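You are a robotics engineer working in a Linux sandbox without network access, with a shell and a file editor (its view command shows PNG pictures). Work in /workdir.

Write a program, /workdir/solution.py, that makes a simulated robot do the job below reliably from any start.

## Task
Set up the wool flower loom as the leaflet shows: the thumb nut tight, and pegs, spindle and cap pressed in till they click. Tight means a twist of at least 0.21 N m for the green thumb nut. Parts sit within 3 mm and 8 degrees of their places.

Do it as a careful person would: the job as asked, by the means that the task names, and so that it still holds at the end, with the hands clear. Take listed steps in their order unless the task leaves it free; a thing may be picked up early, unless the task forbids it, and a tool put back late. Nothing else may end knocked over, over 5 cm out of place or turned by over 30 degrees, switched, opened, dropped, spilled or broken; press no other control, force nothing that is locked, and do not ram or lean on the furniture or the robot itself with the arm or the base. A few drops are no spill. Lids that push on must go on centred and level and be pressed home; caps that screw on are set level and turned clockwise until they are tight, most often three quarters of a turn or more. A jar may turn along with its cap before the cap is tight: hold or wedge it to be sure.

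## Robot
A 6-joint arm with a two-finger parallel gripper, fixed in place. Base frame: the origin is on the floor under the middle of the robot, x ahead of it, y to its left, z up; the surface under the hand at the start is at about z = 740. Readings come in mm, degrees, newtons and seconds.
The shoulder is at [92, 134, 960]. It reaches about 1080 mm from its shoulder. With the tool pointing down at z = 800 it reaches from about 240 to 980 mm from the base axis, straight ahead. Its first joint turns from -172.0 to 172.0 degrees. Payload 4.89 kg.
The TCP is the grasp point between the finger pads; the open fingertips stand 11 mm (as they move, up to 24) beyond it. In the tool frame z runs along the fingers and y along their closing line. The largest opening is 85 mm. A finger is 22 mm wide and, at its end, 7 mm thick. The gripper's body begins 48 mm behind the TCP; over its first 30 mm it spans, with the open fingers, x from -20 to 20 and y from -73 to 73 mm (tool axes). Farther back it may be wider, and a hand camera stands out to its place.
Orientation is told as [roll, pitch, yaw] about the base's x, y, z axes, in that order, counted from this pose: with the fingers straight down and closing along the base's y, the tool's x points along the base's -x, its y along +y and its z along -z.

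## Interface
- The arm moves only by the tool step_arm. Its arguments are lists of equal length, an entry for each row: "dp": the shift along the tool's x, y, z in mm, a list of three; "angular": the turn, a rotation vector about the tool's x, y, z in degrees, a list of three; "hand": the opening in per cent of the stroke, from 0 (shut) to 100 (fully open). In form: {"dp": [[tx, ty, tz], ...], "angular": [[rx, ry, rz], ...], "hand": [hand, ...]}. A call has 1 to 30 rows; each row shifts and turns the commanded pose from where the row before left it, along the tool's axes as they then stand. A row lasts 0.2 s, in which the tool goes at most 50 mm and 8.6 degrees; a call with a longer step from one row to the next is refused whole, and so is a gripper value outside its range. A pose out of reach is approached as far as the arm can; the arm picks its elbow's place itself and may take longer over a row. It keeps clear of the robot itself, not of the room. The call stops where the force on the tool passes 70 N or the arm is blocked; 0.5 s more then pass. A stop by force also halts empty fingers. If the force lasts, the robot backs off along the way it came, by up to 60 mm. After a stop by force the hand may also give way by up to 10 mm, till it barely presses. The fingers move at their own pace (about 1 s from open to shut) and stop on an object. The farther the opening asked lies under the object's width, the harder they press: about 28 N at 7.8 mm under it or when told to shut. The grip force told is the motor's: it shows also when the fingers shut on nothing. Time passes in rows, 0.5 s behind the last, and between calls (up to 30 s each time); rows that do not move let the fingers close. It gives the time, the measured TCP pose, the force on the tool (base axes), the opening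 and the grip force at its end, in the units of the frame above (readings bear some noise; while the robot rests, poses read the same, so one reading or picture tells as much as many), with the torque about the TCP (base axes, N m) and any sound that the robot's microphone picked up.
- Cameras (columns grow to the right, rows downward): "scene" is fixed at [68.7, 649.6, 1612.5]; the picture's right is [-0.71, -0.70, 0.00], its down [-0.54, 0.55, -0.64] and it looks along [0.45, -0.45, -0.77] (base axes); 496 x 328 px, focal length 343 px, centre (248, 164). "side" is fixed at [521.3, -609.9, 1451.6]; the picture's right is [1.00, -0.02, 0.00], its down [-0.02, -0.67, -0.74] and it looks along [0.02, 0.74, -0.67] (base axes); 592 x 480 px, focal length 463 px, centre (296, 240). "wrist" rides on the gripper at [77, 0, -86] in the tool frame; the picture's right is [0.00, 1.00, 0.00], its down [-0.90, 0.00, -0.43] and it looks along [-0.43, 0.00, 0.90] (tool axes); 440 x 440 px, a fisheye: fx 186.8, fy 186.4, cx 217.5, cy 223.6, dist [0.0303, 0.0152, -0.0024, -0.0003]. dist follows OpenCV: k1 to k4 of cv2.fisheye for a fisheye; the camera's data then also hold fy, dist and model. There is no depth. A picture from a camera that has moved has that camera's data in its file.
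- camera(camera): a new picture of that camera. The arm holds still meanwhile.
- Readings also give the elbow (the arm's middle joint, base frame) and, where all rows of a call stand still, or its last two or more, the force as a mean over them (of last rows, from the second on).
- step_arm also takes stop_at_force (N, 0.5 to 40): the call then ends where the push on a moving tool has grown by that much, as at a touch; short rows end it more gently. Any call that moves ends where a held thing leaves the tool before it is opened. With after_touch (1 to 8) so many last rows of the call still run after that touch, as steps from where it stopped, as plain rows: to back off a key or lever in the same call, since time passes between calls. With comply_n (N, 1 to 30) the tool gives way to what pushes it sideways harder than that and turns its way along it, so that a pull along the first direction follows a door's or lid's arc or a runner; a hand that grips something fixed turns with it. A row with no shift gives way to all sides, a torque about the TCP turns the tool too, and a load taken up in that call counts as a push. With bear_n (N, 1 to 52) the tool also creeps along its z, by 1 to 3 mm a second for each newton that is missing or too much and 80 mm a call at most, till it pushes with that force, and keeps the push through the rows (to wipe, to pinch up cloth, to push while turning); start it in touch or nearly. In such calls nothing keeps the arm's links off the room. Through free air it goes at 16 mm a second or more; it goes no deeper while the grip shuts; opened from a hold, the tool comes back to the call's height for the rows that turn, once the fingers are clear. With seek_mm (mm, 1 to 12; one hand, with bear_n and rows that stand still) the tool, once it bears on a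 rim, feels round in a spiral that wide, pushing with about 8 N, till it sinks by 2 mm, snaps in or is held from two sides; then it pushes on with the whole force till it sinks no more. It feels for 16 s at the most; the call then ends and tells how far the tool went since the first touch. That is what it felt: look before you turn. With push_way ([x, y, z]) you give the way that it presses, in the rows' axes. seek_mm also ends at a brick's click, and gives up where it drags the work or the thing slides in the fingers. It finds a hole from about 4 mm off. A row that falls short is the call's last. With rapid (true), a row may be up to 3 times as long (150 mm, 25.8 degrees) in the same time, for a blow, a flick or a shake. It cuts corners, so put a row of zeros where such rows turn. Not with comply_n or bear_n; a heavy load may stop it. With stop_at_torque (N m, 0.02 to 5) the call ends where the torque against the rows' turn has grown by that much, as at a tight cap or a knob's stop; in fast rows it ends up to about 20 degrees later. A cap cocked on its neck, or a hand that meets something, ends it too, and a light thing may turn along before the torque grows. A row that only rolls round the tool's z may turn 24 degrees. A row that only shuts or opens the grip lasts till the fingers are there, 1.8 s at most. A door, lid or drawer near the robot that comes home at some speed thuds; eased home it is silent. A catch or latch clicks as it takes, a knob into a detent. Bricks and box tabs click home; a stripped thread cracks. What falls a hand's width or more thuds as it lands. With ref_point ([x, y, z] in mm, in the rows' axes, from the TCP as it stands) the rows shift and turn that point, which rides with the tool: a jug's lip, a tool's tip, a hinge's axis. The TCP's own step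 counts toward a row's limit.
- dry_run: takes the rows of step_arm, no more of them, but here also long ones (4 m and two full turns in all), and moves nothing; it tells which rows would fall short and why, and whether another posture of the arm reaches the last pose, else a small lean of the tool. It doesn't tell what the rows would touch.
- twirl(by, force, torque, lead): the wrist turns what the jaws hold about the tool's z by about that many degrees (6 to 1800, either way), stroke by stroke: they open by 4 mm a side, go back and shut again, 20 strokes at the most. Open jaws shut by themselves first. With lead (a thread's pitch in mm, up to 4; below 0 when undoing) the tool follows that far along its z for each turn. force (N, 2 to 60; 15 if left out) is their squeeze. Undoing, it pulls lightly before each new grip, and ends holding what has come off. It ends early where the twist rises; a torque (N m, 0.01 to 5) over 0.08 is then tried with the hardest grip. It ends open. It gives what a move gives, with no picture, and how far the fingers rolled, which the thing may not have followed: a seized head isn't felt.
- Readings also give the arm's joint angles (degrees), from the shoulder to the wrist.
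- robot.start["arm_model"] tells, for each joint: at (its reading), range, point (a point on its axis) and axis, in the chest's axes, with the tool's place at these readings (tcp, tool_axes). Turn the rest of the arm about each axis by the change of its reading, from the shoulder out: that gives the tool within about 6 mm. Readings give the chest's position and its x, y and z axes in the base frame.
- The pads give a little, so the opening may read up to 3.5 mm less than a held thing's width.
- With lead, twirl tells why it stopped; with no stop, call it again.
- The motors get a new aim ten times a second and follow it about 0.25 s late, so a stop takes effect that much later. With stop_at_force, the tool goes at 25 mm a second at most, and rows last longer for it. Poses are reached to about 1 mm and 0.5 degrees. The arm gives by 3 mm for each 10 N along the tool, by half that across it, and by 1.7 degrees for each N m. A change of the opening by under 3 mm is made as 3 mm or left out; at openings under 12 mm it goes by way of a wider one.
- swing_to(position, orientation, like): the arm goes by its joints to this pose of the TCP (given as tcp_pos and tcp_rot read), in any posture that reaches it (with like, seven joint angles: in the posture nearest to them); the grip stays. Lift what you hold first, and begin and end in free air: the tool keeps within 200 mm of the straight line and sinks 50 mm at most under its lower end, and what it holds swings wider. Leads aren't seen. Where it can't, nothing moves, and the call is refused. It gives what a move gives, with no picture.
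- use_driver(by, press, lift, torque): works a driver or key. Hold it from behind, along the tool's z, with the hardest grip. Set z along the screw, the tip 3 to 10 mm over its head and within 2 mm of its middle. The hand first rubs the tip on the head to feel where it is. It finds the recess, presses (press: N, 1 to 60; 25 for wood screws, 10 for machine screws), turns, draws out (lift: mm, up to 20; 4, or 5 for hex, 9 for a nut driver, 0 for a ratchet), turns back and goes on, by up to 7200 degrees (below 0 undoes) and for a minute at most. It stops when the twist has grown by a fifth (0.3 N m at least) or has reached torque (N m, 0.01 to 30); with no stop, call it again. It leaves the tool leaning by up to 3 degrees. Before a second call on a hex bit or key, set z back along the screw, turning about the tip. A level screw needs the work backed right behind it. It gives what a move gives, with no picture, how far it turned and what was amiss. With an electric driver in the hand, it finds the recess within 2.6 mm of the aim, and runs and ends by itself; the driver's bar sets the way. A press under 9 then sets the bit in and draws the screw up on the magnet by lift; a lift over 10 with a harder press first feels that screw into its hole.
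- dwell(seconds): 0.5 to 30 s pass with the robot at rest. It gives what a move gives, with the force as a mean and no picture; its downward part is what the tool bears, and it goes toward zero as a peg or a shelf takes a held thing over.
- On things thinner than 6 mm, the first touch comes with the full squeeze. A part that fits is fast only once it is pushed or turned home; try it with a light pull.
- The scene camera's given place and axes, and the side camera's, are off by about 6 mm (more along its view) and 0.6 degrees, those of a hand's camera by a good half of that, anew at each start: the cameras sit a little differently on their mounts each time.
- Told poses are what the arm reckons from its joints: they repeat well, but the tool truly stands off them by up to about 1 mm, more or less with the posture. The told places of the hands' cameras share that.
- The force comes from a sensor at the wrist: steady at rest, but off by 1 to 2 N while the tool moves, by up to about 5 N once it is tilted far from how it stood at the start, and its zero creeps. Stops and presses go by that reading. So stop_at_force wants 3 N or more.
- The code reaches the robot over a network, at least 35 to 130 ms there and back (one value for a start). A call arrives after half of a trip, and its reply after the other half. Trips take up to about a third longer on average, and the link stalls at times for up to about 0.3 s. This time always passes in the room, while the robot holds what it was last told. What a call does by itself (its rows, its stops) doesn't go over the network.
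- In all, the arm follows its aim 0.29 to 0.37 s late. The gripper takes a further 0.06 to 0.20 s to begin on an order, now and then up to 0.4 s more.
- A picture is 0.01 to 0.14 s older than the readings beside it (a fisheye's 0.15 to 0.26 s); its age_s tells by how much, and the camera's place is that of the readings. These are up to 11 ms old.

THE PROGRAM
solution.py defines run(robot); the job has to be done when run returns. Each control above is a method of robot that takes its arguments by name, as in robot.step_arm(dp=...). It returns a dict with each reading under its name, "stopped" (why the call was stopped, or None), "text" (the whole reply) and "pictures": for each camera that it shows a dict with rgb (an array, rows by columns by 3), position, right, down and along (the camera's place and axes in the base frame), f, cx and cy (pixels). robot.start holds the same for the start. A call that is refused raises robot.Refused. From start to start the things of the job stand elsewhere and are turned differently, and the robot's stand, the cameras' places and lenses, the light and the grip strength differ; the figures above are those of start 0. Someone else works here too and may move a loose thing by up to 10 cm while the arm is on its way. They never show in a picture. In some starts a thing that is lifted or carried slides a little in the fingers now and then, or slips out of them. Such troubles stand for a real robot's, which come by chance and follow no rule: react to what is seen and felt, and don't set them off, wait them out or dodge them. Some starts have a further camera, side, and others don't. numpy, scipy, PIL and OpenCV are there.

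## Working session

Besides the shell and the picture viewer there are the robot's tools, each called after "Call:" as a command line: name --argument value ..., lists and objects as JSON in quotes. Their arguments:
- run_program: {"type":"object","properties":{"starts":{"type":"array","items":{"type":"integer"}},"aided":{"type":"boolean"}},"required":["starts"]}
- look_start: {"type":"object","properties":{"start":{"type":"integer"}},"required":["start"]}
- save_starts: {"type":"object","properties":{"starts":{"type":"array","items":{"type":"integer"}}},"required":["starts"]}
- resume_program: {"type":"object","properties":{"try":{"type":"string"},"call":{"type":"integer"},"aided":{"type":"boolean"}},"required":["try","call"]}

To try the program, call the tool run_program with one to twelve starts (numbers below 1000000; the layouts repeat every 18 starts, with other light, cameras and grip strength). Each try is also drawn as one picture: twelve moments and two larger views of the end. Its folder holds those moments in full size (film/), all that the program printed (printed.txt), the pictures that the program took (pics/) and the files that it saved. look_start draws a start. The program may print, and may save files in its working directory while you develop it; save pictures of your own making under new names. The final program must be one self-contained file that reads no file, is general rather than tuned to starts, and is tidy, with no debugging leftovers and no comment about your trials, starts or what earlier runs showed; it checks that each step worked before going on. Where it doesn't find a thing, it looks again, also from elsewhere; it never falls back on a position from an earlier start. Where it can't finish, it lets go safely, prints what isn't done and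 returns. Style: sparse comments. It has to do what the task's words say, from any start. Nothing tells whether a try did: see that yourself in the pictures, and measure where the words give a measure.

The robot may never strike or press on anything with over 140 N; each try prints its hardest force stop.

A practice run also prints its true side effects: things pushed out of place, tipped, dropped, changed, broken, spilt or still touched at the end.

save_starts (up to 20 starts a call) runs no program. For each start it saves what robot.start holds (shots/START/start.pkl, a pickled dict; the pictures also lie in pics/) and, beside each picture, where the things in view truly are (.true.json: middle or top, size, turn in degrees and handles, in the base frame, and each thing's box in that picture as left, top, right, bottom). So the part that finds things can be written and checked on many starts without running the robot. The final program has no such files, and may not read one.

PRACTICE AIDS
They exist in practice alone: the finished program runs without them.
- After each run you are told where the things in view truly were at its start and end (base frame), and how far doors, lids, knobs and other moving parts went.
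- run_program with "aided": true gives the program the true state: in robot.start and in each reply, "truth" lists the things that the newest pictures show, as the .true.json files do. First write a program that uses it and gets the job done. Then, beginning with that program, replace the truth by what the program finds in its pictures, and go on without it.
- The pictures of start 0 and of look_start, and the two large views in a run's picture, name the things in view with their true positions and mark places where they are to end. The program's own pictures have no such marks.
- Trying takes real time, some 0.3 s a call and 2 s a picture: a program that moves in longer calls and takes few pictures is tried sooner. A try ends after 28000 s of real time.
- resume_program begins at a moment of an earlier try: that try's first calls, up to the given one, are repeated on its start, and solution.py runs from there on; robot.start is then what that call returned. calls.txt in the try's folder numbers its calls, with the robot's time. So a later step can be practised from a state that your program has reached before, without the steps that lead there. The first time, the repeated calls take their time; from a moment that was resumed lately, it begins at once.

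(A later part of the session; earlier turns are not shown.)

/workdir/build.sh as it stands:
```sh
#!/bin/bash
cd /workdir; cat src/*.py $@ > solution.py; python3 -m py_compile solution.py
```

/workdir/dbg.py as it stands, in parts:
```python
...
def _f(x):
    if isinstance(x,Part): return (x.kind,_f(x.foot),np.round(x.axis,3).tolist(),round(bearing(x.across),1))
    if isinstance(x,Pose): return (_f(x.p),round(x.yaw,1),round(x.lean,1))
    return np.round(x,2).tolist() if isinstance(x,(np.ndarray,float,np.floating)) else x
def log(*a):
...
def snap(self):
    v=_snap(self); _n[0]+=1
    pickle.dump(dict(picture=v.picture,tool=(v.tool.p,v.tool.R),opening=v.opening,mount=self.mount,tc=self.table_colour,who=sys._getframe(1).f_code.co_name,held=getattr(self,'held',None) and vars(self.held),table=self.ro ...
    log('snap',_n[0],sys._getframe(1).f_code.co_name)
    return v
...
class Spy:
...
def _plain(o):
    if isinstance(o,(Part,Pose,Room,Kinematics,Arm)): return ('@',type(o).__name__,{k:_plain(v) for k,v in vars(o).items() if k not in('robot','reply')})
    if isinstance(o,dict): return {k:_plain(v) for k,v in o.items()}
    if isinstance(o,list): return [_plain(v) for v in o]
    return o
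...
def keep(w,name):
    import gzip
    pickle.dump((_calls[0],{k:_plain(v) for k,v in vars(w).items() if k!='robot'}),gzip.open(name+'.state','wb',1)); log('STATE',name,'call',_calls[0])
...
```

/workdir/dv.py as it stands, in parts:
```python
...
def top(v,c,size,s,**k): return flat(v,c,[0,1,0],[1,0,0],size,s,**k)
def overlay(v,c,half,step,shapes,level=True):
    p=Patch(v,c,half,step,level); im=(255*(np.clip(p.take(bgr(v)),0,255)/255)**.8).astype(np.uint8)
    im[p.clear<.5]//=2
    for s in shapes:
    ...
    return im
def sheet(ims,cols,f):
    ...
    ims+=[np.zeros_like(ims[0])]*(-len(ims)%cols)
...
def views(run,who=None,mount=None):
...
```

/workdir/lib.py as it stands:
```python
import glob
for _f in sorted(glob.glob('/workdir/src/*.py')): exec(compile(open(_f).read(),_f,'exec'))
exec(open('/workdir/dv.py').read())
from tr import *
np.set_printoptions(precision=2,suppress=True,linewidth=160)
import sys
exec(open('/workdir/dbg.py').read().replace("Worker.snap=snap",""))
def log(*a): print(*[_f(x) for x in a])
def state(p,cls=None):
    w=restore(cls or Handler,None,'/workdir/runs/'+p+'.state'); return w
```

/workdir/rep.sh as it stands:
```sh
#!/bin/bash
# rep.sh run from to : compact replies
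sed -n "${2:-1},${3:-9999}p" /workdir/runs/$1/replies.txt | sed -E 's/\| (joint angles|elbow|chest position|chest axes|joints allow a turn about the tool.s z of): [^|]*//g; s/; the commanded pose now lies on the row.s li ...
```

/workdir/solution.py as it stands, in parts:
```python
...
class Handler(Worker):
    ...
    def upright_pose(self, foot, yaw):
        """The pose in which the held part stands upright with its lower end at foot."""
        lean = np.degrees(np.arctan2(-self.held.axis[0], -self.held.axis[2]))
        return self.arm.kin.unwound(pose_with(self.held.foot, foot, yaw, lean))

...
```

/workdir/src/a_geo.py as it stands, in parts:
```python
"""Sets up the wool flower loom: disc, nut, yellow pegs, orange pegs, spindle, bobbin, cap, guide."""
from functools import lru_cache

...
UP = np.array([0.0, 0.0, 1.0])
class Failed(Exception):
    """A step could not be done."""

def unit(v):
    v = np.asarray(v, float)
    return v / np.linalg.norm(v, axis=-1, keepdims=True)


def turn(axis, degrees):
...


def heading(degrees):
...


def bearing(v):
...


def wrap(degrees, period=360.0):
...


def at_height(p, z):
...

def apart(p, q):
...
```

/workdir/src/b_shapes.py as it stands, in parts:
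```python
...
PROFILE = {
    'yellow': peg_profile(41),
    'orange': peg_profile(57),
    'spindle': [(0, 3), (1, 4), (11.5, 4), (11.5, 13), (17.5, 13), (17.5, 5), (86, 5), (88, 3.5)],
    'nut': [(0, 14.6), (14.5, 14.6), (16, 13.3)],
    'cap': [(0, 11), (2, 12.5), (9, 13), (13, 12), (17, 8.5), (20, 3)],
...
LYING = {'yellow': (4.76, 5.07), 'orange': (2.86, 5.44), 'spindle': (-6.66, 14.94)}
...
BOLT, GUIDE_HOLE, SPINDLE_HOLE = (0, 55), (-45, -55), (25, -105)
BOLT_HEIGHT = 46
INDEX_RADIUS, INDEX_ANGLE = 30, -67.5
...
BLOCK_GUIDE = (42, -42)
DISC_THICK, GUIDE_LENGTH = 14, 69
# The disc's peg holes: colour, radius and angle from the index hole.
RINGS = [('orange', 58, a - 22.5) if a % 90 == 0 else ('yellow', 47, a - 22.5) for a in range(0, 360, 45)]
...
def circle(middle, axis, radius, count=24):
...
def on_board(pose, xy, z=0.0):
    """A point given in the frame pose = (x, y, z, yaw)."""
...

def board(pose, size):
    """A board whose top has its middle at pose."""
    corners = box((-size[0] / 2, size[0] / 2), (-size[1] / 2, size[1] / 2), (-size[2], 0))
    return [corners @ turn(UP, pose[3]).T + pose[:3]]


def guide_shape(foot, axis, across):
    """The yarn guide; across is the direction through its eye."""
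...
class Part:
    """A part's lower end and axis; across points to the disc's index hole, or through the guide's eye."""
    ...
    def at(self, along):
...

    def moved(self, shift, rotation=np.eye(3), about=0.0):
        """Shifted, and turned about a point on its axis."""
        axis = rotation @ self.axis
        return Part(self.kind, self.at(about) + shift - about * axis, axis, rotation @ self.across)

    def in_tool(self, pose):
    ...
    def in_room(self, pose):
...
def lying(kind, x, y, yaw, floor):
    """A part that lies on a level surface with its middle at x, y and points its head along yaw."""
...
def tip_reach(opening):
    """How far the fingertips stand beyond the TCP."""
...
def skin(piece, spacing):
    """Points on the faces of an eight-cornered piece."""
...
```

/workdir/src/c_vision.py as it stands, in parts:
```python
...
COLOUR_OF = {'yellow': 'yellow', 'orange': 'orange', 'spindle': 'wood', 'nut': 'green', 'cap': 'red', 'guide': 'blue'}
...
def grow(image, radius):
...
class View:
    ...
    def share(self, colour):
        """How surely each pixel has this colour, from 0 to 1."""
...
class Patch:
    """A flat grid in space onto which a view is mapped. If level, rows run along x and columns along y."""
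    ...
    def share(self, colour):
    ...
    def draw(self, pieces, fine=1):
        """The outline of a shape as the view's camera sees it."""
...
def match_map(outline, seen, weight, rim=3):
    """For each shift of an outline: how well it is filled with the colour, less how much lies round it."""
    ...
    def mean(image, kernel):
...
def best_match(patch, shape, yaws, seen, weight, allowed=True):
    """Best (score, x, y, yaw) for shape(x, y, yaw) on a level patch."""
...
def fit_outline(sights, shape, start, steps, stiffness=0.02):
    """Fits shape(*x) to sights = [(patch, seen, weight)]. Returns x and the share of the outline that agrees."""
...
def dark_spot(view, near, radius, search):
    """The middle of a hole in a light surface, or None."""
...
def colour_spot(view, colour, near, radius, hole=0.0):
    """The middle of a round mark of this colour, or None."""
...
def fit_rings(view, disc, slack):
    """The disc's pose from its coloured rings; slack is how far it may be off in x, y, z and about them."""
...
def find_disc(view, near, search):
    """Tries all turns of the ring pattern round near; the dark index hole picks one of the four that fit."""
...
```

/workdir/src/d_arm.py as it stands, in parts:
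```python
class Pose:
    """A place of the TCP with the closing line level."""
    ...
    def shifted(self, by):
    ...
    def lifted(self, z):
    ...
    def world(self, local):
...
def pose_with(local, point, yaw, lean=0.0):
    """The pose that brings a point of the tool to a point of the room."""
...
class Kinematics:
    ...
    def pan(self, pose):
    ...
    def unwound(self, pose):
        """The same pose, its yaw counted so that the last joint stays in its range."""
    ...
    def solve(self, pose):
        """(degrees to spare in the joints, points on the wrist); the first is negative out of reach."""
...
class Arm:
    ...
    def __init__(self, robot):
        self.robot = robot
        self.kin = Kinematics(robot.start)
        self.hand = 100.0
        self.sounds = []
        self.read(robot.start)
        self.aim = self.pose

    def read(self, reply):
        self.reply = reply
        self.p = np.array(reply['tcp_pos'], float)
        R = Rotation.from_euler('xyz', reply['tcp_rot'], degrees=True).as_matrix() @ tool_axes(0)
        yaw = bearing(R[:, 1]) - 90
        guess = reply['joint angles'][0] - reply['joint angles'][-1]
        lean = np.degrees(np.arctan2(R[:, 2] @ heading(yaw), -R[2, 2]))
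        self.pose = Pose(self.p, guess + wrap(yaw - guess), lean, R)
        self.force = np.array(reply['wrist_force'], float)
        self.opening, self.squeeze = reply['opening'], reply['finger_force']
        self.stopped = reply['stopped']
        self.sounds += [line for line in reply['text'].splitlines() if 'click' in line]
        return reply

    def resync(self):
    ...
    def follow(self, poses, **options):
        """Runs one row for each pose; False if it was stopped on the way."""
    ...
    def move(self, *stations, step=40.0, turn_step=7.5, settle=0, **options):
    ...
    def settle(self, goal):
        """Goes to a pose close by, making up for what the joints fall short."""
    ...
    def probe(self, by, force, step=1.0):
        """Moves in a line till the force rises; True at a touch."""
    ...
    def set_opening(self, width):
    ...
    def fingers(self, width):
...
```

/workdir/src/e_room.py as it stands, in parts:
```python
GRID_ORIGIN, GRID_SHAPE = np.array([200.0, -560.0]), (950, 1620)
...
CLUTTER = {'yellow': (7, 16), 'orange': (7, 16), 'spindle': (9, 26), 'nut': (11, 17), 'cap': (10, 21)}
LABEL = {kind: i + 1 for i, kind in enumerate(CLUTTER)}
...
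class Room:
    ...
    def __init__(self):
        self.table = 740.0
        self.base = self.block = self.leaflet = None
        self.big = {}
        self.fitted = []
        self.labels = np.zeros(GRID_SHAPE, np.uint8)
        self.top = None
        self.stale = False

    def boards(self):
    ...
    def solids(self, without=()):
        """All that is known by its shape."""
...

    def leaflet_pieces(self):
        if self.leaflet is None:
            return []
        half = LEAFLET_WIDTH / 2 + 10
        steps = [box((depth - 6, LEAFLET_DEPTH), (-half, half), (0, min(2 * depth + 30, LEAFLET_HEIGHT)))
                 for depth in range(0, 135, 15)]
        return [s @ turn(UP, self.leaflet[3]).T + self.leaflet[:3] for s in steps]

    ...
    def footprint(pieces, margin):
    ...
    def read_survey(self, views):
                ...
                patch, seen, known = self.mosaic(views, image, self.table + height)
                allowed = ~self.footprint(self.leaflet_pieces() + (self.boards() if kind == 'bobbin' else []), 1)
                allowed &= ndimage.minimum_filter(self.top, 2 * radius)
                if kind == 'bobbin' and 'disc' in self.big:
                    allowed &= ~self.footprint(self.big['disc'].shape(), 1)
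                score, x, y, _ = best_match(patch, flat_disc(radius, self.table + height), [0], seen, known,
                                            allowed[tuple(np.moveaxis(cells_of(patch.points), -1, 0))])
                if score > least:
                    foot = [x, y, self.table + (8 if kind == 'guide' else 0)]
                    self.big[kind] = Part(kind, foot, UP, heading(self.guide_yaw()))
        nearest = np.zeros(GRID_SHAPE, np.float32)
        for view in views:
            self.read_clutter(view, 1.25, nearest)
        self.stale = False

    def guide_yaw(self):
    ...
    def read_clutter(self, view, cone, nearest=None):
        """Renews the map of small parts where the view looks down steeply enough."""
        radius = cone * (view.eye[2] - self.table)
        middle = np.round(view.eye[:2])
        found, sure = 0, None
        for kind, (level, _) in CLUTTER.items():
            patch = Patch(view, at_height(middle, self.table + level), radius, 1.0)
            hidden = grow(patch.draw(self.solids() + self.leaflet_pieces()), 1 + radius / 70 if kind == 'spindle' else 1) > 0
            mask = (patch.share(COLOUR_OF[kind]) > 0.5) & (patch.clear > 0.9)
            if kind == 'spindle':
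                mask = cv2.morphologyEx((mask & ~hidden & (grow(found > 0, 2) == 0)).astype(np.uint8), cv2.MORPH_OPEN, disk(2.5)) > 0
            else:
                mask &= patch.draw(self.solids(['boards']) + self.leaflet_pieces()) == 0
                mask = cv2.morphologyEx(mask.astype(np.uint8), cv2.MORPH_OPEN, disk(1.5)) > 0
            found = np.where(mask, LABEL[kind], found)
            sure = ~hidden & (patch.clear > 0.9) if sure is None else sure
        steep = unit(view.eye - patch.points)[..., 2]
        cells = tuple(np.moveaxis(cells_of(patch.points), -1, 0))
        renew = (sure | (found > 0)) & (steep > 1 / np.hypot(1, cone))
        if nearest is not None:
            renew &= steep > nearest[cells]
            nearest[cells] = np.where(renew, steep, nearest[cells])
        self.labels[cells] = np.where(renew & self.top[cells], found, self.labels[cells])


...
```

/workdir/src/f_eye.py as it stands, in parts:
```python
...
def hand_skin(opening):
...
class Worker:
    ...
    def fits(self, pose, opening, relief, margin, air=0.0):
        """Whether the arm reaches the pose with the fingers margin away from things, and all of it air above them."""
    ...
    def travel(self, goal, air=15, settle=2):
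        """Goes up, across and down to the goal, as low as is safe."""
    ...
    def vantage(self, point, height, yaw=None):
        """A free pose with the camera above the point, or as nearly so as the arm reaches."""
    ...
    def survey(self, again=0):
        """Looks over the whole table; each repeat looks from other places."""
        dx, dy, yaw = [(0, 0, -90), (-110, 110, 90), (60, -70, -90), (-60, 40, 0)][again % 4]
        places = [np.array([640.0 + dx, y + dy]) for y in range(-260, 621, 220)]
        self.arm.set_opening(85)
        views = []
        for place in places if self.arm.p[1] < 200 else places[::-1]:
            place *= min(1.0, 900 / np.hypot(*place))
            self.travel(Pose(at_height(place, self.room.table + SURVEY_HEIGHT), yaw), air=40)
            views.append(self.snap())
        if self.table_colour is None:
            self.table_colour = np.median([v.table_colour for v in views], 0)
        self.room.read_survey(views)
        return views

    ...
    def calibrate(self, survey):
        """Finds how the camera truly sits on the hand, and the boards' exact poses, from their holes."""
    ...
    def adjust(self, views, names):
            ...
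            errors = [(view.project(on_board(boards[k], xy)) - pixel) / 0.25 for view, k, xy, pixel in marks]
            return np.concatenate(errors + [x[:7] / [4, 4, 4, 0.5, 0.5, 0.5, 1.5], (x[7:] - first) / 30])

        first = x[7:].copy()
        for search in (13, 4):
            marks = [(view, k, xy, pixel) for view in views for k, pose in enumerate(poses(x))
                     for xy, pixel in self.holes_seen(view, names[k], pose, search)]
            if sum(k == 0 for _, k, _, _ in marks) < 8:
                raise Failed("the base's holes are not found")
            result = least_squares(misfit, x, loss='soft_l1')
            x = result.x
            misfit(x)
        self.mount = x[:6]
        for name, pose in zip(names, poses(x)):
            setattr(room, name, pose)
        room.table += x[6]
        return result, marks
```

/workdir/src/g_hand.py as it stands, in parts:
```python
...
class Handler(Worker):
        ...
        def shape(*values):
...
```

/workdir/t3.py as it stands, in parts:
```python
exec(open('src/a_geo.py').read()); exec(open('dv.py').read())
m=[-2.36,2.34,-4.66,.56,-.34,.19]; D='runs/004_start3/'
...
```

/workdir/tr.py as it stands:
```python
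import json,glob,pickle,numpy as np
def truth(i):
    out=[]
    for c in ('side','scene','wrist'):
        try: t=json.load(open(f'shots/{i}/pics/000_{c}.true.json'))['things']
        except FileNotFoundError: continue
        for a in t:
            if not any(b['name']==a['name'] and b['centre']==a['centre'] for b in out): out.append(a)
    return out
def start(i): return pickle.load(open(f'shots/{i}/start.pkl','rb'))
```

```bash
cd /workdir; grep -v snap runs/017_start3/log.txt; ./rep.sh 017_start3 | grep -E "seek|click"
```

```text
[100] STATE peg call 100
[104] ('yellow', [573.43, 320.94, 778.91], [0.008, -0.002, 1.0], 135.1) [571.29, 321.39, 775.99]
[105] True ('yellow', [573.43, 320.74, 774.81], [0.008, -0.002, 1.0], 135.1) [4.2, -1.2, 1.9]
[107] ('yellow', [571.27, 322.21, 770.03], [-0.014, -0.017, 1.0], 135.6) [4.1, -1.5, 2.7]
[108] STATE peg2 call 108
[115] True [0.31, 0.11, 35.71] [0.9, 0.7, 0.0]
[115] STATE peg3 call 115
[116] [0.41, 0.11, 35.51] [0.5, 0.8, 2.4] ["joints allow a turn about the tool's z of"]
[117] [0.51, 0.21, 35.41] [0.4, 0.9, 4.9] ["joints allow a turn about the tool's z of"]
[118] [0.71, 0.81, 35.11] [0.4, 0.8, 6.3] ["joints allow a turn about the tool's z of"]
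[119] [0.41, 0.31, 35.01] [0.1, 0.9, 6.6] ["joints allow a turn about the tool's z of"]
[120] [1.01, 0.61, 34.51] [0.2, 0.9, 8.6] ["joints allow a turn about the tool's z of"]
[121] [0.91, 0.31, 34.41] [0.2, 0.8, 9.2] ["joints allow a turn about the tool's z of"]
[122] [1.11, -0.09, 33.91] [0.0, 0.9, 10.6] ["joints allow a turn about the tool's z of"]
[123] [0.81, 0.51, 30.31] [-0.1, 0.2, 6.1] ["joints allow a turn about the tool's z of", 'heard']
[124] [0.71, 0.21, 30.11] [0.2, 1.0, 5.8] ["joints allow a turn about the tool's z of"]
[125] [0.91, 0.11, 29.81] [0.3, 1.3, 8.2] ["joints allow a turn about the tool's z of"]
[126] [1.11, 0.11, 29.71] [-0.4, 0.9, 10.8] ["joints allow a turn about the tool's z of"]
[127] [1.01, 0.61, 29.61] [0.1, 0.4, 13.1] ["joints allow a turn about the tool's z of"]
[128] [1.21, 0.51, 29.61] [-0.4, 0.9, 13.3] ["joints allow a turn about the tool's z of"]
[129] [1.51, 0.41, 29.21] [-0.7, 0.9, 15.6] ["joints allow a turn about the tool's z of"]
[107] step_arm {'bear_n': 10, 'seek_mm': 5, 'push_way': [-0.7676122039457937, 0.0, 0.6409145842883288]} 3 0.0 | 359.7 | pos: [557.6, 307.1, 799.7] | rot: [0.3, 51.4, -134.1] | force: [4.1, -1.5, 2.7] | mean force: [3.7, -0.62, 8.67] | torque: [0.06, 0.5, 0.48] | opening: 11.8 | ff: 38.4 | the tool went since the first touch: [-2.3, 0.9, -5.1] | stopped in row 3: it sank and bears again, or is held from two sides; the commanded pose is now the measured one
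```

```bash
cd /workdir; ./rep.sh 017_start3 | grep -E "heard"; cat > t1.py <<'E'
from lib import *
vs=views('017_start3')
ims=[]
for v in vs[:5]:
    h=Part(**{k:x for k,x in v.d['held'].items() if k!='length'}).in_room(v.tool); v.clear[:]=1
    ims.append(overlay(v,h.at(20),25,0.15,[h.shape()],False))
ims.append(top(vs[5],[571.3,321.4,776],50,6.6))
sheet(ims,3,'v/a.png')
E
python3 t1.py
```

```text
[123] step_arm {} 3 0.0 | 382.7 | pos: [572.1, 321.9, 830.3] | rot: [0.3, 0.1, -44.9] | force: [-0.1, 0.2, 6.1] | mean force: [0.02, 0.77, 7.68] | torque: [-0.03, -0.02, 0.03] | opening: 0.0 | ff: 27.7 | heard: snap
```

View /workdir/v/a.png

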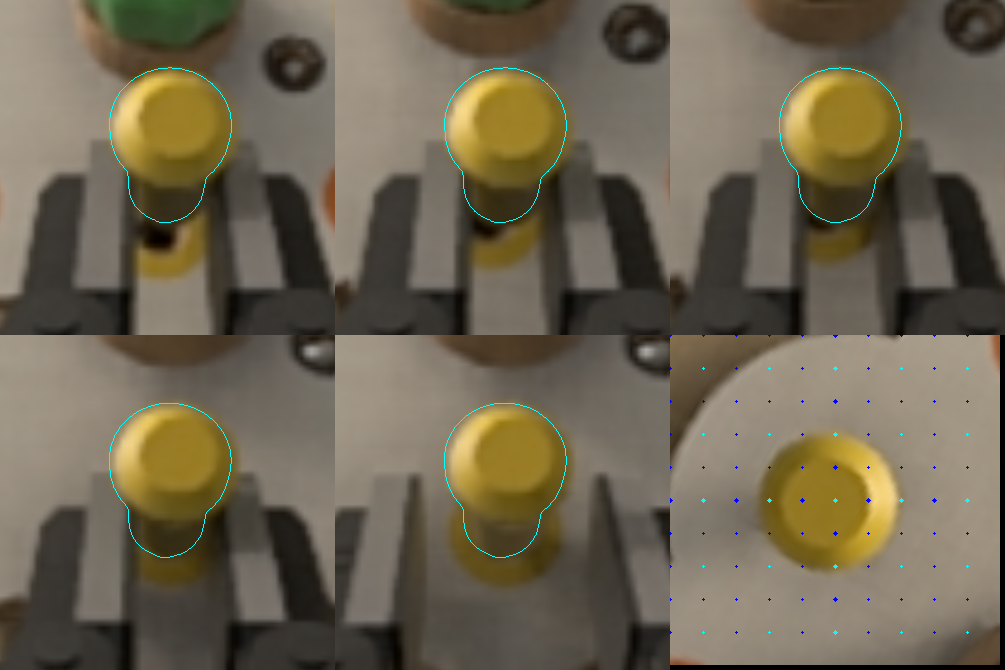

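```bash
cd /workdir
cat > src/g_hand.py <<'E'


# Upright parts: their width where they are gripped, and how far above their foot the fingertips go.
UPRIGHT_GRIP = {'disc': (34, 16.5), 'nut': (30, 3), 'cap': (26, 2.5), 'bobbin': (48, 28), 'guide': (10, 44)}
SLANT = 50  # between the fingers and a peg that is taken to be set upright


class Grip:
    """Where the fingers shut; with touch, they first feel for the surface under the part."""

    def __init__(self, pose, opening, width, touch=False):
        self.pose, self.opening, self.width, self.touch = pose, opening, width, touch


class Handler(Finder):
    """Taking and setting down single parts."""

    held = grip = None

    def holding(self):
        return self.held.in_room(self.arm.pose)

    def hold(self, part):
        self.held = None if part is None else part.in_tool(self.arm.pose)
        self.load = np.zeros((0, 3)) if part is None else np.vstack(self.held.shape())

    def upright_pose(self, foot, yaw, held=None):
        """The pose in which the held part stands upright with its lower end at foot."""
        held = held or self.held
        lean = np.degrees(np.arctan2(-held.axis[0], -held.axis[2]))
        return self.arm.kin.unwound(pose_with(held.foot, foot, yaw, lean))

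    def can_take(self, grip, relief, margin):
        return self.fits(grip.pose.shifted(UP * grip.touch), grip.opening, relief, margin) \
            and self.arm.kin.solve(grip.pose.shifted(90 * UP))[0] > 0

    def upright_grips(self, part, relief):
        width, height = UPRIGHT_GRIP[part.kind]
        out = bearing(part.foot)
        if part.kind == 'guide':
            yaws = sorted(bearing(part.across) + np.array([-90, 90]), key=lambda a: abs(wrap(a - out)))
        else:
            yaws = out + np.array(sorted(range(-180, 180, 15), key=abs))
        for lean in (0, 8, 16, 24, 32):
            tips = part.at(height + 7 + 11 * np.sin(np.radians(lean)) - 7 * (1 - np.cos(np.radians(lean))))
            for play in (8, 5, 3, 2):
                for yaw in yaws:
                    pose = self.arm.kin.unwound(pose_with([0, 0, tip_reach(width) - 7], tips, yaw, lean))
                    grip = Grip(pose, width + 2 * play, width)
                    if self.can_take(grip, relief, min(play, 5)):
                        yield grip

    def slant_grips(self, part, relief, plays=(6, 4, 2.5)):
        """From the head's side and short of the head, so that the part can be turned upright."""
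        width = 10 if part.kind == 'spindle' else 12
        along = 44 if part.kind == 'spindle' else min(part.length - 8 - 11.6 / np.tan(np.radians(SLANT)), 32)
        corner = at_height(part.at(along), self.room.table + 1)
        pose = pose_with([11, 0, tip_reach(width)], corner, bearing(-part.axis), 90 - SLANT - LYING[part.kind][0])
        for play in plays:
            grip = Grip(self.arm.kin.unwound(pose), width + 2 * play + 1, width, True)
            if self.can_take(grip, relief, play):
                yield grip

    def shifting_grips(self, part, relief):
        """From straight above, across the part or over its ends: only good for moving it to a clear place."""
        points = part.surface()
        floor, yaw, middle = points[:, 2].min(), bearing(part.axis), part.length / 2
        spots = sorted(np.arange(8, part.length, 4), key=lambda s: abs(s - middle))
        ways = [(part.at(s), 0, 1.5) for s in spots]
        if part.kind == 'spindle':
            ways += [(part.at(14.5) + k * part.across, 90, 20.5) for k in (0, 4, -4)]
        else:
            ways += [(part.at(middle) + k * part.across, 90, 1.5) for k in (0, 3, -3, 6, -6, 8, -8)]
        ways += [(part.at(s), skew, 1.5) for skew in (12, -12, 25, -25) for s in spots]
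        ways += [(part.at(middle) + k * part.across, skew, 1.5) for skew in (80, 100) for k in (0, 4, -4)]
        for play in (6, 4, 2.5, 1.5):
            for point, skew, height in ways:
                frame = turn(UP, yaw + skew)
                local = (points - point) @ frame
                between = local[(np.abs(local[:, 0]) < 11 + play) & (points[:, 2] > floor + height - 1), 1]
                width = np.ptp(between)
                tips = at_height(point + frame[:, 1] * (between.min() + width / 2), floor + height)
                for lean, half in ((0, 0), (0, 180), (15, 0), (15, 180)) if width + 2 * play < 85 else ():
                    pose = pose_with([0, 0, tip_reach(width)], tips + 11 * np.sin(np.radians(lean)) * UP, yaw + skew + half, lean)
                    grip = Grip(self.arm.kin.unwound(pose), width + 2 * play, width, height < 5)
                    if self.can_take(grip, relief, play):
                        yield grip

    def take(self, part, grip):
        arm, relief = self.arm, self.room.relief()
        arm.set_opening(grip.opening)
        rises = [h for h in range(10, 200, 4) if self.fits(grip.pose.shifted(h * UP), grip.opening, relief, 12, 7)]
        if not rises:
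            raise Failed('no room above the %s' % part.kind)
        self.travel(grip.pose.shifted(rises[0] * UP), air=6)
        if not self.still_there(self.snap(), part):
            raise Missed('the %s has been moved' % part.kind)
        if arm.probe(grip.pose.p + 3 * UP - arm.aim.p, 6, 3):
            raise Missed('the hand met something on its way down to the %s' % part.kind)
        goal = grip.pose
        if grip.touch:
            arm.settle(goal.shifted(3 * UP))
            if not arm.probe(-14 * UP, 4):
                raise Missed('nothing is felt under the %s' % part.kind)
            log('touch', arm.p - goal.p)
            goal = goal.lifted(arm.p[2] + 0.8 + tip_reach(grip.width) - tip_reach(grip.opening))
        arm.settle(goal)
        arm.fingers(0)
        log('gripped', part.kind, grip.width, arm.opening, arm.squeeze, arm.p - grip.pose.p)
        if arm.opening < 3:
            raise Missed('the fingers shut on nothing')
        closing = arm.pose.R[:, 1]
        self.hold(part.moved(closing * (closing @ (arm.p - grip.pose.p)) + UP * (arm.p[2] - goal.p[2]) * 0))
        self.grip = Grip(arm.pose, grip.opening, arm.opening)
        self.room.remove(part)
        if not arm.move(arm.aim.shifted(rises[0] * UP), step=8, settle=2) or arm.opening < 3:
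            raise Failed('the %s was lost in lifting' % part.kind)

    def let_go(self, opening, rise):
        arm = self.arm
        arm.fingers(opening)
        self.hold(None)
        arm.move(arm.aim.shifted(rise * UP), step=12)

    def clear_places(self, near, radius):
        """Places on the table with that much room round them, the nearest first."""
        room = self.room
        free = ndimage.distance_transform_edt(room.top & (room.relief().grown[0] == 0))[::20, ::20] > radius
        places = np.argwhere(free) * 20 + GRID_ORIGIN
        reach = np.linalg.norm(places, axis=1)
        places = places[(reach > 520) & (reach < 850) & (places[:, 0] > 400)]
        return places[np.argsort(np.linalg.norm(places - near[:2], axis=1))]

    def put_down(self):
        """Lays the held part down as it was taken, where it can be taken well; returns where."""
        arm, room, held = self.arm, self.room, self.held
        relief, kind = room.relief(), held.kind
        radius = np.linalg.norm(self.load - held.at(held.length / 2), axis=1).max() + 25
        for place in self.clear_places(arm.p, radius)[:150]:
            for change in sorted(range(-180, 180, 30), key=abs):
                pose = Pose([0, 0, 0], self.grip.pose.yaw + change, self.grip.pose.lean)
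                lowest = min(pose.world(np.vstack([self.load, hand_skin(round(arm.opening))[0]]))[:, 2])
                middle = held.in_room(pose).at(held.length / 2)
                pose = arm.kin.unwound(pose.shifted(at_height(place - middle[:2], room.table - lowest)))
                part = held.in_room(pose)
                if not self.can_take(Grip(pose, self.grip.opening + 8, 0, True), relief, 6):
                    continue
                if kind in LYING and not any(self.slant_grips(lying(kind, *place, bearing(part.axis), room.table), relief, [9])):
                    continue
                self.travel(pose.shifted(18 * UP), air=10)
                arm.probe(-28 * UP, 4)
                self.let_go(min(85, self.grip.opening + 8), 25)
                room.add(part)
                return at_height(place, room.table)
        raise Failed('no clear place on the table')

    def fetch(self, kind, usable=lambda part, grip: True):
        """Takes a part so that it can be set upright, moving it to a clear place first where need be."""
        near = None
        for _ in range(12):
            part = self.locate(kind, near)
            near = part.at(part.length / 2)
            relief = self.room.relief([kind] * (kind in self.room.big), part.shape())
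            if kind not in LYING:
                grips = self.upright_grips(part, relief)
            else:
                grips = self.slant_grips(part, relief) if self.room.floor(near) == self.room.table else []
            try:
                grip = next((g for g in grips if usable(part, g)), None)
                log('fetch', part, grip and (grip.pose.yaw, grip.pose.lean, grip.opening))
                if grip:
                    self.take(part, grip)
                    if abs(self.arm.opening - grip.width) < 3 and self.in_hand():
                        return
                    near = self.put_down()
                    continue
                grip = next(self.shifting_grips(part, relief) if kind in LYING else self.upright_grips(part, relief), None)
                log('shift', grip and (grip.pose.yaw - bearing(part.axis), grip.pose.lean, grip.opening, grip.width))
                if grip:
                    self.take(part, grip)
                    near = self.put_down()
                else:
                    self.make_room(part)
            except Missed as why:
                log('MISSED', why)
                self.withdraw()
        raise Failed('the %s could not be taken' % kind)

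    def make_room(self, part):
        raise Failed('there is no room for the fingers at the %s' % part.kind)

    def in_hand(self):
        """Whether the held part sits in the fingers as reckoned."""
        view, part = self.snap(), self.holding()
        if part.kind == 'disc':
            part = fit_rings(view, part, [3, 3, 3, 2, 2, 3])
            log('in hand', self.holding(), part)
            if part is not None:
                self.hold(part)
            return part is not None
        if part.kind not in LYING:
            return True
        off, score = offset_of(view, part, hand=False)
        log('in hand', off, score)
        return True

    def withdraw(self):
        """Opens empty fingers a little and rises."""
        arm = self.arm
        arm.resync()
        self.let_go(max(arm.opening, 20), 40)
E
cat > src/f_find.py <<'E'


class Finder(Worker):
    """Finding the loose parts."""

    surveys = 0

    def look(self, point, height=150, yaw=None):
        self.arm.set_opening(85)
        self.travel(self.vantage(point, height, yaw))
        view = self.snap()
        self.room.read_clutter(view, 0.85)
        return view

    def locate(self, kind, near=None):
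        """A loose part of this kind, seen from close above."""
        room = self.room
        for _ in range(4):
            tried = []
            for _ in range(6):
                if kind in CLUTTER:
                    places = room.spots(kind)
                else:
                    places = [room.big[kind].foot] if kind in room.big else []
                places = [p for p in ([] if near is None else [near]) + places if all(apart(p, q) > 20 for q in tried)]
                if not places:
                    break
                view = self.look(places[0], 150 if kind in CLUTTER else 190)
                part = self.find(view, kind, at_height(places[0], room.table))
                if part is None:
                    tried.append(places[0])
                    continue
                near = part.at(part.length / 2)
                room.add(part)
                if apart(near, places[0]) < 25:
                    return part
            self.surveys += 1
            self.survey(self.surveys)
            near = None
        raise Failed('the %s is not found' % kind)

    def find(self, view, kind, near):
        for search in (22, 110):
            if kind == 'disc':
                part = find_disc(view, near, search)
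            elif kind == 'guide':
                part = self.find_guide(view, near, search)
            else:
                part = self.find_round(view, kind, near, search)
            if part is not None:
                return part
        return None

    def find_round(self, view, kind, near, search):
        """The part of this kind whose outline fits best within search of near, or None."""
        room, floor = self.room, self.room.floor(near)
        others = room.look_alikes(kind)

        def sight(middle, half, step):
            patch = Patch(view, at_height(middle, floor + (50 if kind == 'bobbin' else CLUTTER[kind][0])), half, step)
            return patch, patch.take(part_share(view, kind)), patch.clear * (grow(patch.draw(others), 1 / step) == 0)

        def part(x, y, yaw=0.0):
            return lying(kind, x, y, yaw, floor) if kind in LYING else Part(kind, [x, y, floor])

        def shape(*values):
            return part(*values).shape()

        patch, seen, weight = sight(near, search + 55, 1.0)
        allowed = np.linalg.norm(patch.points[..., :2] - near[:2], axis=-1) <= search
        score, *x = best_match(patch, shape, range(0, 360, 10) if kind in LYING else [0], seen, weight, allowed)
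        if score < 0.1:
            log('not found', kind, score, near, search)
            return None
        x, floor = x if kind in LYING else x[:2], room.floor(x)
        x, agrees = fit_outline([sight(x, PROFILE[kind][-1][0] / 2 + 22, 0.5)], shape, x, (0.5, 0.5, 1.0)[:len(x)])
        log('found', kind, score, x, agrees, floor)
        return part(*x) if agrees > 0.6 else None

    def find_guide(self, view, near, search):
        """The guide, standing in the peg block."""
        def shape(x, y, yaw):
            return guide_shape(np.array([x, y, self.room.table + GUIDE_IN_BLOCK]), UP, heading(yaw))

        def sight(middle, half, step):
            patch = Patch(view, at_height(middle, self.room.table + 62), half, step)
            return patch, patch.share('blue'), patch.clear

        patch, seen, weight = sight(near, search + 40, 1.0)
        allowed = np.linalg.norm(patch.points[..., :2] - near[:2], axis=-1) <= search
        score, *x = best_match(patch, shape, range(0, 180, 10), seen, weight, allowed)
        if score < 0.1:
            return None
        (x, y, yaw), agrees = fit_outline([sight(x, 35, 0.4)], shape, x, (0.4, 0.4, 1.0))
        log('found guide', score, x, y, yaw, agrees, self.room.guide_yaw())
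        return Part('guide', [x, y, self.room.table + GUIDE_IN_BLOCK], UP, heading(yaw)) if agrees > 0.6 else None

    def still_there(self, view, part):
        if part.kind == 'disc':
            seen = fit_rings(view, part, [5, 5, 0.5, 0.1, 0.1, 5])
            log('still', seen and seen.foot - part.foot)
            return seen is not None and apart(seen.foot, part.foot) < 3
        off, score = offset_of(view, part, self.room.boards())
        log('still', part.kind, off, score)
        return True
E
cat > src/h_job.py <<'E'


PIN_DEPTH = 11
NUT_PITCH, NUT_TORQUE = 1.25, 0.3


class Job(Handler):
    """The steps of the leaflet."""

    standing = None

    def prepare(self):
        arm, room = self.arm, self.room
        views = self.survey()
        while room.base is None and self.surveys < 3:
            self.surveys += 1
            views = self.survey(self.surveys)
        if room.base is None:
            raise Failed('the base is not found')
        self.calibrate(views)
        spot = on_board(room.base, (-20, -20))
        self.travel(Pose(spot + (tip_reach(0) + 15) * UP, bearing(spot)), air=10)
        if not arm.probe(-28 * UP, 4):
            raise Failed('the base is not felt')
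        log('base height', arm.p[2] - tip_reach(0) - room.base[2])
        room.shift_up(arm.p[2] - tip_reach(0) - room.base[2])
        top = on_board(room.base, BOLT, BOLT_HEIGHT - 2)
        seen = colour_spot(self.look(top, 190), 'grey', top, 4)
        log('bolt', top, seen)
        if seen is not None:
            room.base[3] += wrap(bearing(seen - spot_of_holes(room.base)) - bearing(top - spot_of_holes(room.base)))
            room.base[:2] += (seen - on_board(room.base, BOLT))[:2]
        room.read_survey(views)

    def ways_in(self, held, mouth, depth, opening, yaws=None):
        """Poses that hold a part upright at the mouth with room for the hand further down, the roomiest first."""
        relief, out = self.room.relief(), bearing(mouth)
        yaws = out + np.array(sorted(range(-180, 180, 10), key=abs)) if yaws is None else yaws
        for margin in (12, 7, 4, 2):
            poses = [self.upright_pose(mouth, yaw, held) for yaw in yaws]
            spare = [min(self.arm.kin.solve(pose.shifted(z * UP))[0] for z in (-depth, 50)) for pose in poses]
            for i in np.argsort(-np.minimum(spare, 12), kind='stable'):
                if spare[i] > 0 and self.fits(poses[i].shifted(-depth * UP), opening, relief, margin):
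                    yield poses[i]

    def bring(self, kind, mouth, depth, yaws=lambda held: None):
        """Fetches a part and holds it just above the mouth."""
        def way(held, opening):
            return next(self.ways_in(held, mouth, depth, opening, yaws(held)), None)

        self.fetch(kind, lambda part, grip: way(part.in_tool(grip.pose), grip.width + 10) is not None)
        pose = way(self.held, self.grip.width + 10)
        if pose is None:
            raise Failed('no way in for the %s' % kind)
        self.travel(pose.shifted(14 * UP), air=12)
        if not self.in_hand():
            raise Failed('the %s has slid in the fingers' % kind)
        self.arm.settle(self.upright_pose(mouth + 6 * UP, pose.yaw))

    def sink(self, mouth, depth, least, force=10):
        """Lowers the held part and feels it into its place; returns how far it is past the mouth."""
        arm = self.arm
        arm.probe((mouth[2] - depth - 6 - self.holding().foot[2]) * UP, 5, 1 if depth < 20 else 2)
        log('first touch', mouth - self.holding().foot)
        for width in (4, 7):
            arm.follow([arm.aim] * 3, bear_n=force, seek_mm=width, push_way=(-UP @ arm.aim.R).tolist())
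            arm.resync()
            log('seek', mouth - self.holding().foot, arm.reply.get('the tool went since the first touch'), arm.stopped, arm.heard)
            if arm.opening < 3:
                raise Failed('the %s has slipped out' % self.held.kind)
            if mouth[2] - self.holding().foot[2] > least:
                break
        return mouth[2] - self.holding().foot[2]

    def press(self, part):
        """Presses a standing part down with the shut fingertips till it has clicked home."""
        arm = self.arm
        home = part.at(part.length + tip_reach(0))
        arm.set_opening(0)
        self.travel(Pose(home + 18 * UP, arm.aim.yaw), air=5)
        arm.settle(arm.aim.shifted(at_height(home - arm.p, 0)))
        if not arm.probe(-21 * UP, 4):
            self.standing = None
            raise Failed('the %s has not stayed in its place' % part.kind)
        log('rests', arm.p - home)
        for force in (22, 34):
            arm.probe(-25 * UP, force)
            log('pressed', arm.p - home, arm.heard)
            if 'snap' in arm.heard or 'click' in arm.heard:
                break
        seated = arm.p[2] < home[2] + 2
        arm.move(arm.aim.shifted(20 * UP), step=10)
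        if not seated:
            raise Failed('the %s does not go home' % part.kind)

    def fit_disc(self):
        room = self.room
        seat = Part('disc', on_board(room.base, BOLT), UP, heading(room.base[3] + INDEX_ANGLE))

        def yaws(held):
            return [bearing(seat.across) - bearing(held.in_room(self.upright_pose(seat.foot, 0, held)).across)]

        mouth = seat.at(BOLT_HEIGHT)
        self.bring('disc', mouth, BOLT_HEIGHT, yaws)
        if self.sink(mouth, BOLT_HEIGHT, BOLT_HEIGHT - 5) < BOLT_HEIGHT - 5:
            raise Failed('the disc does not go down')
        self.let_go(50, 40)
        room.fitted.append(seat)
        disc = fit_rings(self.look(seat.foot, 190), seat, [3, 3, 5, 2, 2, 3])
        log('disc', disc)
        if disc is None or np.linalg.norm(disc.foot - seat.foot) > 4:
            room.fitted.pop()
            raise Failed('the disc is not seated')
        room.fitted[0] = Part('disc', at_height(disc.foot, seat.foot[2]), UP, unit(at_height(disc.across, 0)))

    def fit_nut(self):
        arm, disc = self.arm, self.room.fitted[0]
        if self.standing is None:
            mouth = disc.at(BOLT_HEIGHT)
            self.bring('nut', mouth, 9)
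            if self.sink(mouth, 9, 5, 6) < 5:
                raise Failed('the nut does not go on')
            self.let_go(46, 6)
            self.standing = Part('nut', disc.at(38))
        pose = Pose(disc.at(disc.length + 4.5 + tip_reach(30)), arm.kin.pan(Pose(disc.foot, 0)))
        arm.set_opening(46)
        self.travel(pose.shifted(25 * UP), air=3)
        for _ in range(5):
            arm.settle(pose)
            arm.read(self.robot.twirl(by=720, force=15, torque=NUT_TORQUE, lead=NUT_PITCH))
            arm.resync()
            log('twirl', arm.reply.get('fingers rolled'), arm.stopped, arm.heard)
            if 'rose to the torque' in (arm.stopped or ''):
                break
        else:
            raise Failed('the nut does not get tight')
        self.let_go(46, 35)
        self.done(Part('nut', disc.at(disc.length)))

    def fit_pressed(self, kind, mouth, depth):
        """A peg, the spindle or the cap."""
        part = Part(kind, mouth - depth * UP)
        if self.standing is None:
            self.bring(kind, mouth, 4)
            if self.sink(mouth, 6, 2.5) < 2.5:
                raise Failed('the %s does not go in' % kind)
            self.let_go(self.grip.width + 12, 45)
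            self.standing = part
        self.press(part)
        self.done(part)

    def fit_peg(self, colour, radius, angle):
        self.fit_pressed(colour, self.room.fitted[0].ring(radius, angle), PIN_DEPTH)

    def hole(self, place, radius):
        """A hole of the base, seen from above."""
        guess = on_board(self.room.base, place)
        seen = dark_spot(self.look(guess, 190), guess, radius, 5)
        log('hole', guess, seen)
        return guess if seen is None else seen

    def fit_spindle(self):
        self.fit_pressed('spindle', self.hole(SPINDLE_HOLE, 4.4) if self.standing is None else self.standing.at(11.5), 11.5)

    def fit_bobbin(self):
        spindle = self.room.fitted[-1]
        mouth, depth = spindle.at(spindle.length), spindle.length - 17.5
        self.bring('bobbin', mouth, depth)
        if self.sink(mouth, depth, depth - 10, 6) < depth - 10:
            raise Failed('the bobbin does not go down')
        self.let_go(64, 55)
        self.done(Part('bobbin', spindle.at(17.5)))

    def fit_cap(self):
        spindle = self.room.fitted[-2]
        self.fit_pressed('cap', spindle.at(spindle.length), 10)

    def fit_guide(self):
        mouth, along = self.hole(GUIDE_HOLE, 5.8), self.room.base[3] + 90

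        def yaws(held):
            return along - bearing(held.in_room(self.upright_pose(mouth, 0, held)).across) + np.array([0, 180])

        self.bring('guide', mouth, 12, yaws)
        if self.sink(mouth, 12, 7, 8) < 7:
            raise Failed('the guide does not go in')
        self.let_go(26, 40)
        self.done(Part('guide', mouth - 12 * UP, UP, heading(along)))

    def done(self, part):
        self.room.fitted.append(part)
        self.standing, self.arm.heard = None, ''

    def steps(self):
        pegs = [('a%s peg' % (' yellow' if ring[0] == 'yellow' else 'n orange'), partial(self.fit_peg, *ring))
                for ring in sorted(RINGS, key=lambda ring: ring[0] == 'orange')]
        return [('finding the loom', self.prepare), ('the disc', self.fit_disc), ('the nut', self.fit_nut), *pegs,
                ('the spindle', self.fit_spindle), ('the bobbin', self.fit_bobbin), ('the cap', self.fit_cap),
                ('the guide', self.fit_guide)]
E
python3 - <<'E'
s=open('src/a_geo.py').read()
s=s.replace("import lru_cache","import lru_cache, partial").replace('''def unit(v):''','''class Missed(Failed):
    """A part was not where the hand went for it."""


def unit(v):''')
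open('src/a_geo.py','w').write(s)
s=open('src/b_shapes.py').read()
s=s.replace("DISC_THICK, GUIDE_LENGTH = 14, 69","DISC_THICK, GUIDE_LENGTH, GUIDE_IN_BLOCK = 14, 69, 8")
s=s.replace('''    def moved(self''','''    def surface(self):
        """Points all over the part."""
        if self.kind == 'guide':
            return np.vstack([skin(piece, 2) for piece in self.shape()])
        along, radius = np.array(PROFILE[self.kind], float).T
        between = np.arange(0.5, self.length, 1.5)
        rims = zip(np.append(along, between), np.append(radius, np.interp(between, along, radius)))
        return np.vstack([circle(self.at(s), self.axis, r) for s, r in rims])

    def moved(self''')
s=s.replace('''def board(pose, size):''','''def spot_of_holes(base):
    return on_board(base, np.mean([GUIDE_HOLE, SPINDLE_HOLE], 0))


def board(pose, size):''')
open('src/b_shapes.py','w').write(s)
s=open('src/c_vision.py').read()
s+='''

def part_share(view, kind):
    if kind == 'bobbin':
        return np.clip(view.share('wood') + view.share('orange') + view.share('red'), 0, 1)
    return view.share(COLOUR_OF[kind])


def offset_of(view, part, hiding=(), hand=True):
    """How far a part shows from where it is reckoned to be, and how well it matches there."""
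    patch = Patch(view, part.at(part.length / 2), part.length / 2 + 30, 0.5, level=False)
    weight = (patch.clear if hand else 1) * (1 - patch.draw(hiding))
    score = match_map(patch.draw(part.shape(), 2), patch.take(part_share(view, part.kind)), weight)
    cells = np.moveaxis(np.indices(score.shape), 0, -1) - np.array(score.shape) // 2
    score = np.where(np.linalg.norm(cells, axis=-1) < 24, score, -1)
    best = np.unravel_index(np.argmax(score), score.shape)
    return cells[best] * patch.step, score[best]
'''
open('src/c_vision.py','w').write(s)
s=open('src/d_arm.py').read()
s=s.replace("self.sounds = []","self.heard = ''").replace("""        self.sounds += [line for line in reply['text'].splitlines() if 'click' in line]""","""        self.heard += str(reply.get('heard') or '')""")
open('src/d_arm.py','w').write(s)
s=open('src/e_room.py').read()
s=s.replace("        self.stale = False\n","")
s=s.replace('''    def leaflet_pieces(self):''','''    def floor(self, place):
        """The height of the level surface at a place."""
        discs = [part.shape()[0] for part in self.fitted if part.kind == 'disc']
        tops = [piece[:, 2].max() for piece in self.boards() + discs
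                if cv2.pointPolygonTest(cv2.convexHull(piece[:, :2].astype(np.float32)), (float(place[0]), float(place[1])), False) > 0]
        return max(tops, default=self.table)

    def look_alikes(self, kind):
        """Known things that show in this kind's colour."""
        if kind in ('spindle', 'bobbin'):
            return self.solids(['bobbin'] * (kind == 'bobbin')) + self.leaflet_pieces()
        pieces = self.solids(['boards', 'disc']) + self.leaflet_pieces()
        for part in list(self.big.values()) + self.fitted:
            if part.kind == 'disc' and part not in self.fitted:
                pieces += part.shape()
            elif part.kind == 'disc':
                pieces += part.shape()[1:] + [circle(part.ring(r, a), UP, 10) for _, r, a in RINGS]
        return pieces

    def add(self, part):
        if part.kind in LABEL:
            self.labels[self.footprint(part.shape(), 0)] = LABEL[part.kind]
        else:
            self.big[part.kind] = part

    def remove(self, part):
        self.big.pop(part.kind, None)
        self.labels[self.footprint(part.shape(), 3)] = 0

    def shift_up(self, by):
        self.table += by
        for pose in (self.base, self.block, self.leaflet):
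            if pose is not None:
                pose[2] += by

    def leaflet_pieces(self):''')
s=s.replace("                mask &= patch.draw(self.solids(['boards']) + self.leaflet_pieces()) == 0\n","                mask &= grow(patch.draw(self.look_alikes(kind)), 1 + radius / 100) == 0\n")
s=s.replace("(8 if kind == 'guide' else 0)","GUIDE_IN_BLOCK * (kind == 'guide')")
open('src/e_room.py','w').write(s)
s=open('src/f_eye.py').read()
s=s.replace("        views = []\n        for yaw, lean, height in","        views = []\n        self.arm.set_opening(0)\n        for yaw, lean, height in")
s=s.replace('''            setattr(room, name, pose)
        room.table += x[6]
''','''            getattr(room, name)[[0, 1, 3]] = pose[[0, 1, 3]]
''')
open('src/f_eye.py','w').write(s)
E
cat > x3.py <<'E'
import os
RESUME=os.environ.get('X') or None
def go(w,first=0,last=99):
    for i,(name,step) in enumerate(w.steps()):
        if i<first or i>last: continue
        log('=====',i,name)
        try: step()
        except Exception as e:
            log('FAILED',traceback.format_exc()[-700:]); print(i,name,repr(e)); keep(w,'fail'); w.snap(); return
        keep(w,'s%d'%i)
def run(robot):
    go(Job(Spy(robot)))
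E
sed -i 's/cls or Handler/cls or Job/' lib.py
./build.sh dbg.py x3.py
```

```text
(no output)
```

Call:
run_program --starts '[3]'

```text
start 3: the program crashed; ended at 116 s after 52 calls; force stops 0; side effects: none; picture: runs/018_start3/film.png
truly, at the start (base frame, mm): white petal disc middle [680.0, 561.0, 755.0], turned -173.0 degrees; orange wool bobbin middle [655.0, 738.0, 770.0], turned -140.0 degrees; blue yarn guide middle [637.0, -10.0, 782.0], turned -90.0 degrees; green thumb nut middle [456.0, 657.0, 748.0], turned -123.0 degrees; orange loom peg middle [621.0, -178.0, 747.0], turned 122.0 degrees; orange loom peg middle [465.0, 358.0, 747.0], turned -147.0 degrees; orange loom peg middle [662.0, -60.0, 747.0], turned -54.0 degrees; orange loom peg middle [714.0, -2.0, 747.0], turned 40.0 degrees; yellow loom peg middle [460.0, 154.0, 747.0], turned 105.0 degrees; yellow loom peg middle [482.0, 8.0, 747.0], turned 43.0 degrees; yellow loom peg middle [698.0, 294.0, 747.0], turned -17.0 degrees; yellow loom peg middle [700.0, -81.0, 747.0], turned 57.0 degrees; wooden spindle middle [469.0, 272.0, 750.0], turned 89.0 degrees; red spindle cap middle [418.0, -65.0, 750.0], turned 95.0 degrees; peg block middle [595.0, 32.0, 750.0], turned -90.0 degrees; leaflet middle [925.0, 287.0, 873.0], turned -82.0 degrees
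truly, at the end (base frame, mm): white petal disc middle [605.0, 355.0, 777.0], turned -90.0 degrees; orange wool bobbin middle [655.0, 738.0, 770.0], turned -140.0 degrees; blue yarn guide middle [637.0, -10.0, 782.0], turned -90.0 degrees; green thumb nut middle [456.0, 657.0, 748.0], turned -123.0 degrees; orange loom peg middle [621.0, -178.0, 747.0], turned 122.0 degrees; orange loom peg middle [465.0, 358.0, 747.0], turned -147.0 degrees; orange loom peg middle [662.0, -60.0, 747.0], turned -54.0 degrees; orange loom peg middle [714.0, -2.0, 747.0], turned 40.0 degrees; yellow loom peg middle [460.0, 154.0, 747.0], turned 105.0 degrees; yellow loom peg middle [482.0, 8.0, 747.0], turned 43.0 degrees; yellow loom peg middle [698.0, 294.0, 747.0], turned -17.0 degrees; yellow loom peg middle [700.0, -81.0, 747.0], turned 57.0 degrees; wooden spindle middle [469.0, 272.0, 750.0], turned 89.0 degrees; red spindle cap middle [418.0, -65.0, 750.0], turned 95.0 degrees; leaflet middle [925.0, 287.0, 873.0], turned -82.0 degrees; peg block middle [595.0, 32.0, 750.0], turned -90.0 degrees
Traceback (most recent call last):
  File "solution.py", line 1604, in run
    go(Job(Spy(robot)))
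    ~~^^^^^^^^^^^^^^^^^
  File "solution.py", line 1602, in go
    keep(w,'s%d'%i)
    ~~~~^^^^^^^^^^^
  File "solution.py", line 1588, in keep
    pickle.dump((_calls[0],{k:_plain(v) for k,v in vars(w).items() if k!='robot'}),gzip.open(name+'.state','wb',1)); log('STATE',name,'call',_calls[0])
    ~~~~~~~~~~~^^^^^^^^^^^^^^^^^^^^^^^^^^^^^^^^^^^^^^^^^^^^^^^^^^^^^^^^^^^^^^^^^^^^^^^^^^^^^^^^^^^^^^^^^^^^^^^^^^^^
_pickle.PicklingError: Can't pickle <class '<run_path>.Grip'>: import of module '<run_path>' failed
```

```bash
cd /workdir; grep -v -E "snap [0-9]|STATE" runs/018_start3/log.txt | cut -c1-230
```

```text
[0] ===== 0 finding the loom
[30] base height -0.1
[32] bolt [603.96, 354.84, 805.9] [604.58, 354.7, 805.9]
[32] ===== 1 the disc
[34] fetch ('disc', [679.43, 559.7, 739.9], [-0.0, 0.0, 1.0], -150.0) (39.480752767215634, 0.0, 50)
[36] still [0.24, 0.31, -0.15]
[39] gripped disc 34 34.0 37.8 [-0.23, 0.1, 0.1]
[41] in hand ('disc', [679.29, 559.77, 761.6], [-0.0, 0.0, 1.0], -150.0) ('disc', [678.99, 560.27, 761.57], [0.002, 0.004, 1.0], -150.0)
[43] in hand ('disc', [604.34, 355.23, 821.87], [0.003, -0.001, 1.0], -67.8) ('disc', [603.96, 355.45, 821.91], [0.002, 0.007, 1.0], -67.7)
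[47] first touch [0.33, 0.2, 42.7]
[48] seek [0.74, 0.6, 47.97] [0.1, -0.8, -1.8] None 
[52] disc ('disc', [604.43, 354.15, 761.93], [0.0, 0.003, 1.0], -67.7)
```

```bash
cd /workdir; sed -i 's/(Part,Pose,Room,Kinematics,Arm)/(Part,Pose,Room,Kinematics,Arm,Grip)/' dbg.py
python3 - <<'E'
s=open('dbg.py').read()
s=s.replace("    if isinstance(x,Pose): return","    if isinstance(x,tuple): return tuple(_f(v) for v in x)\n    if isinstance(x,Pose): return")
s=s.replace("return np.round(x,2).tolist() if","return np.round(np.asarray(x,float),2).tolist() if")
open('dbg.py','w').write(s)
E
cat > lg.sh <<'E'
#!/bin/bash
grep -v -E "snap [0-9]|STATE" /workdir/runs/$1*/log.txt | cut -c1-${2:-200}
E
chmod +x lg.sh; ./build.sh dbg.py x3.py
```

```text
(no output)
```

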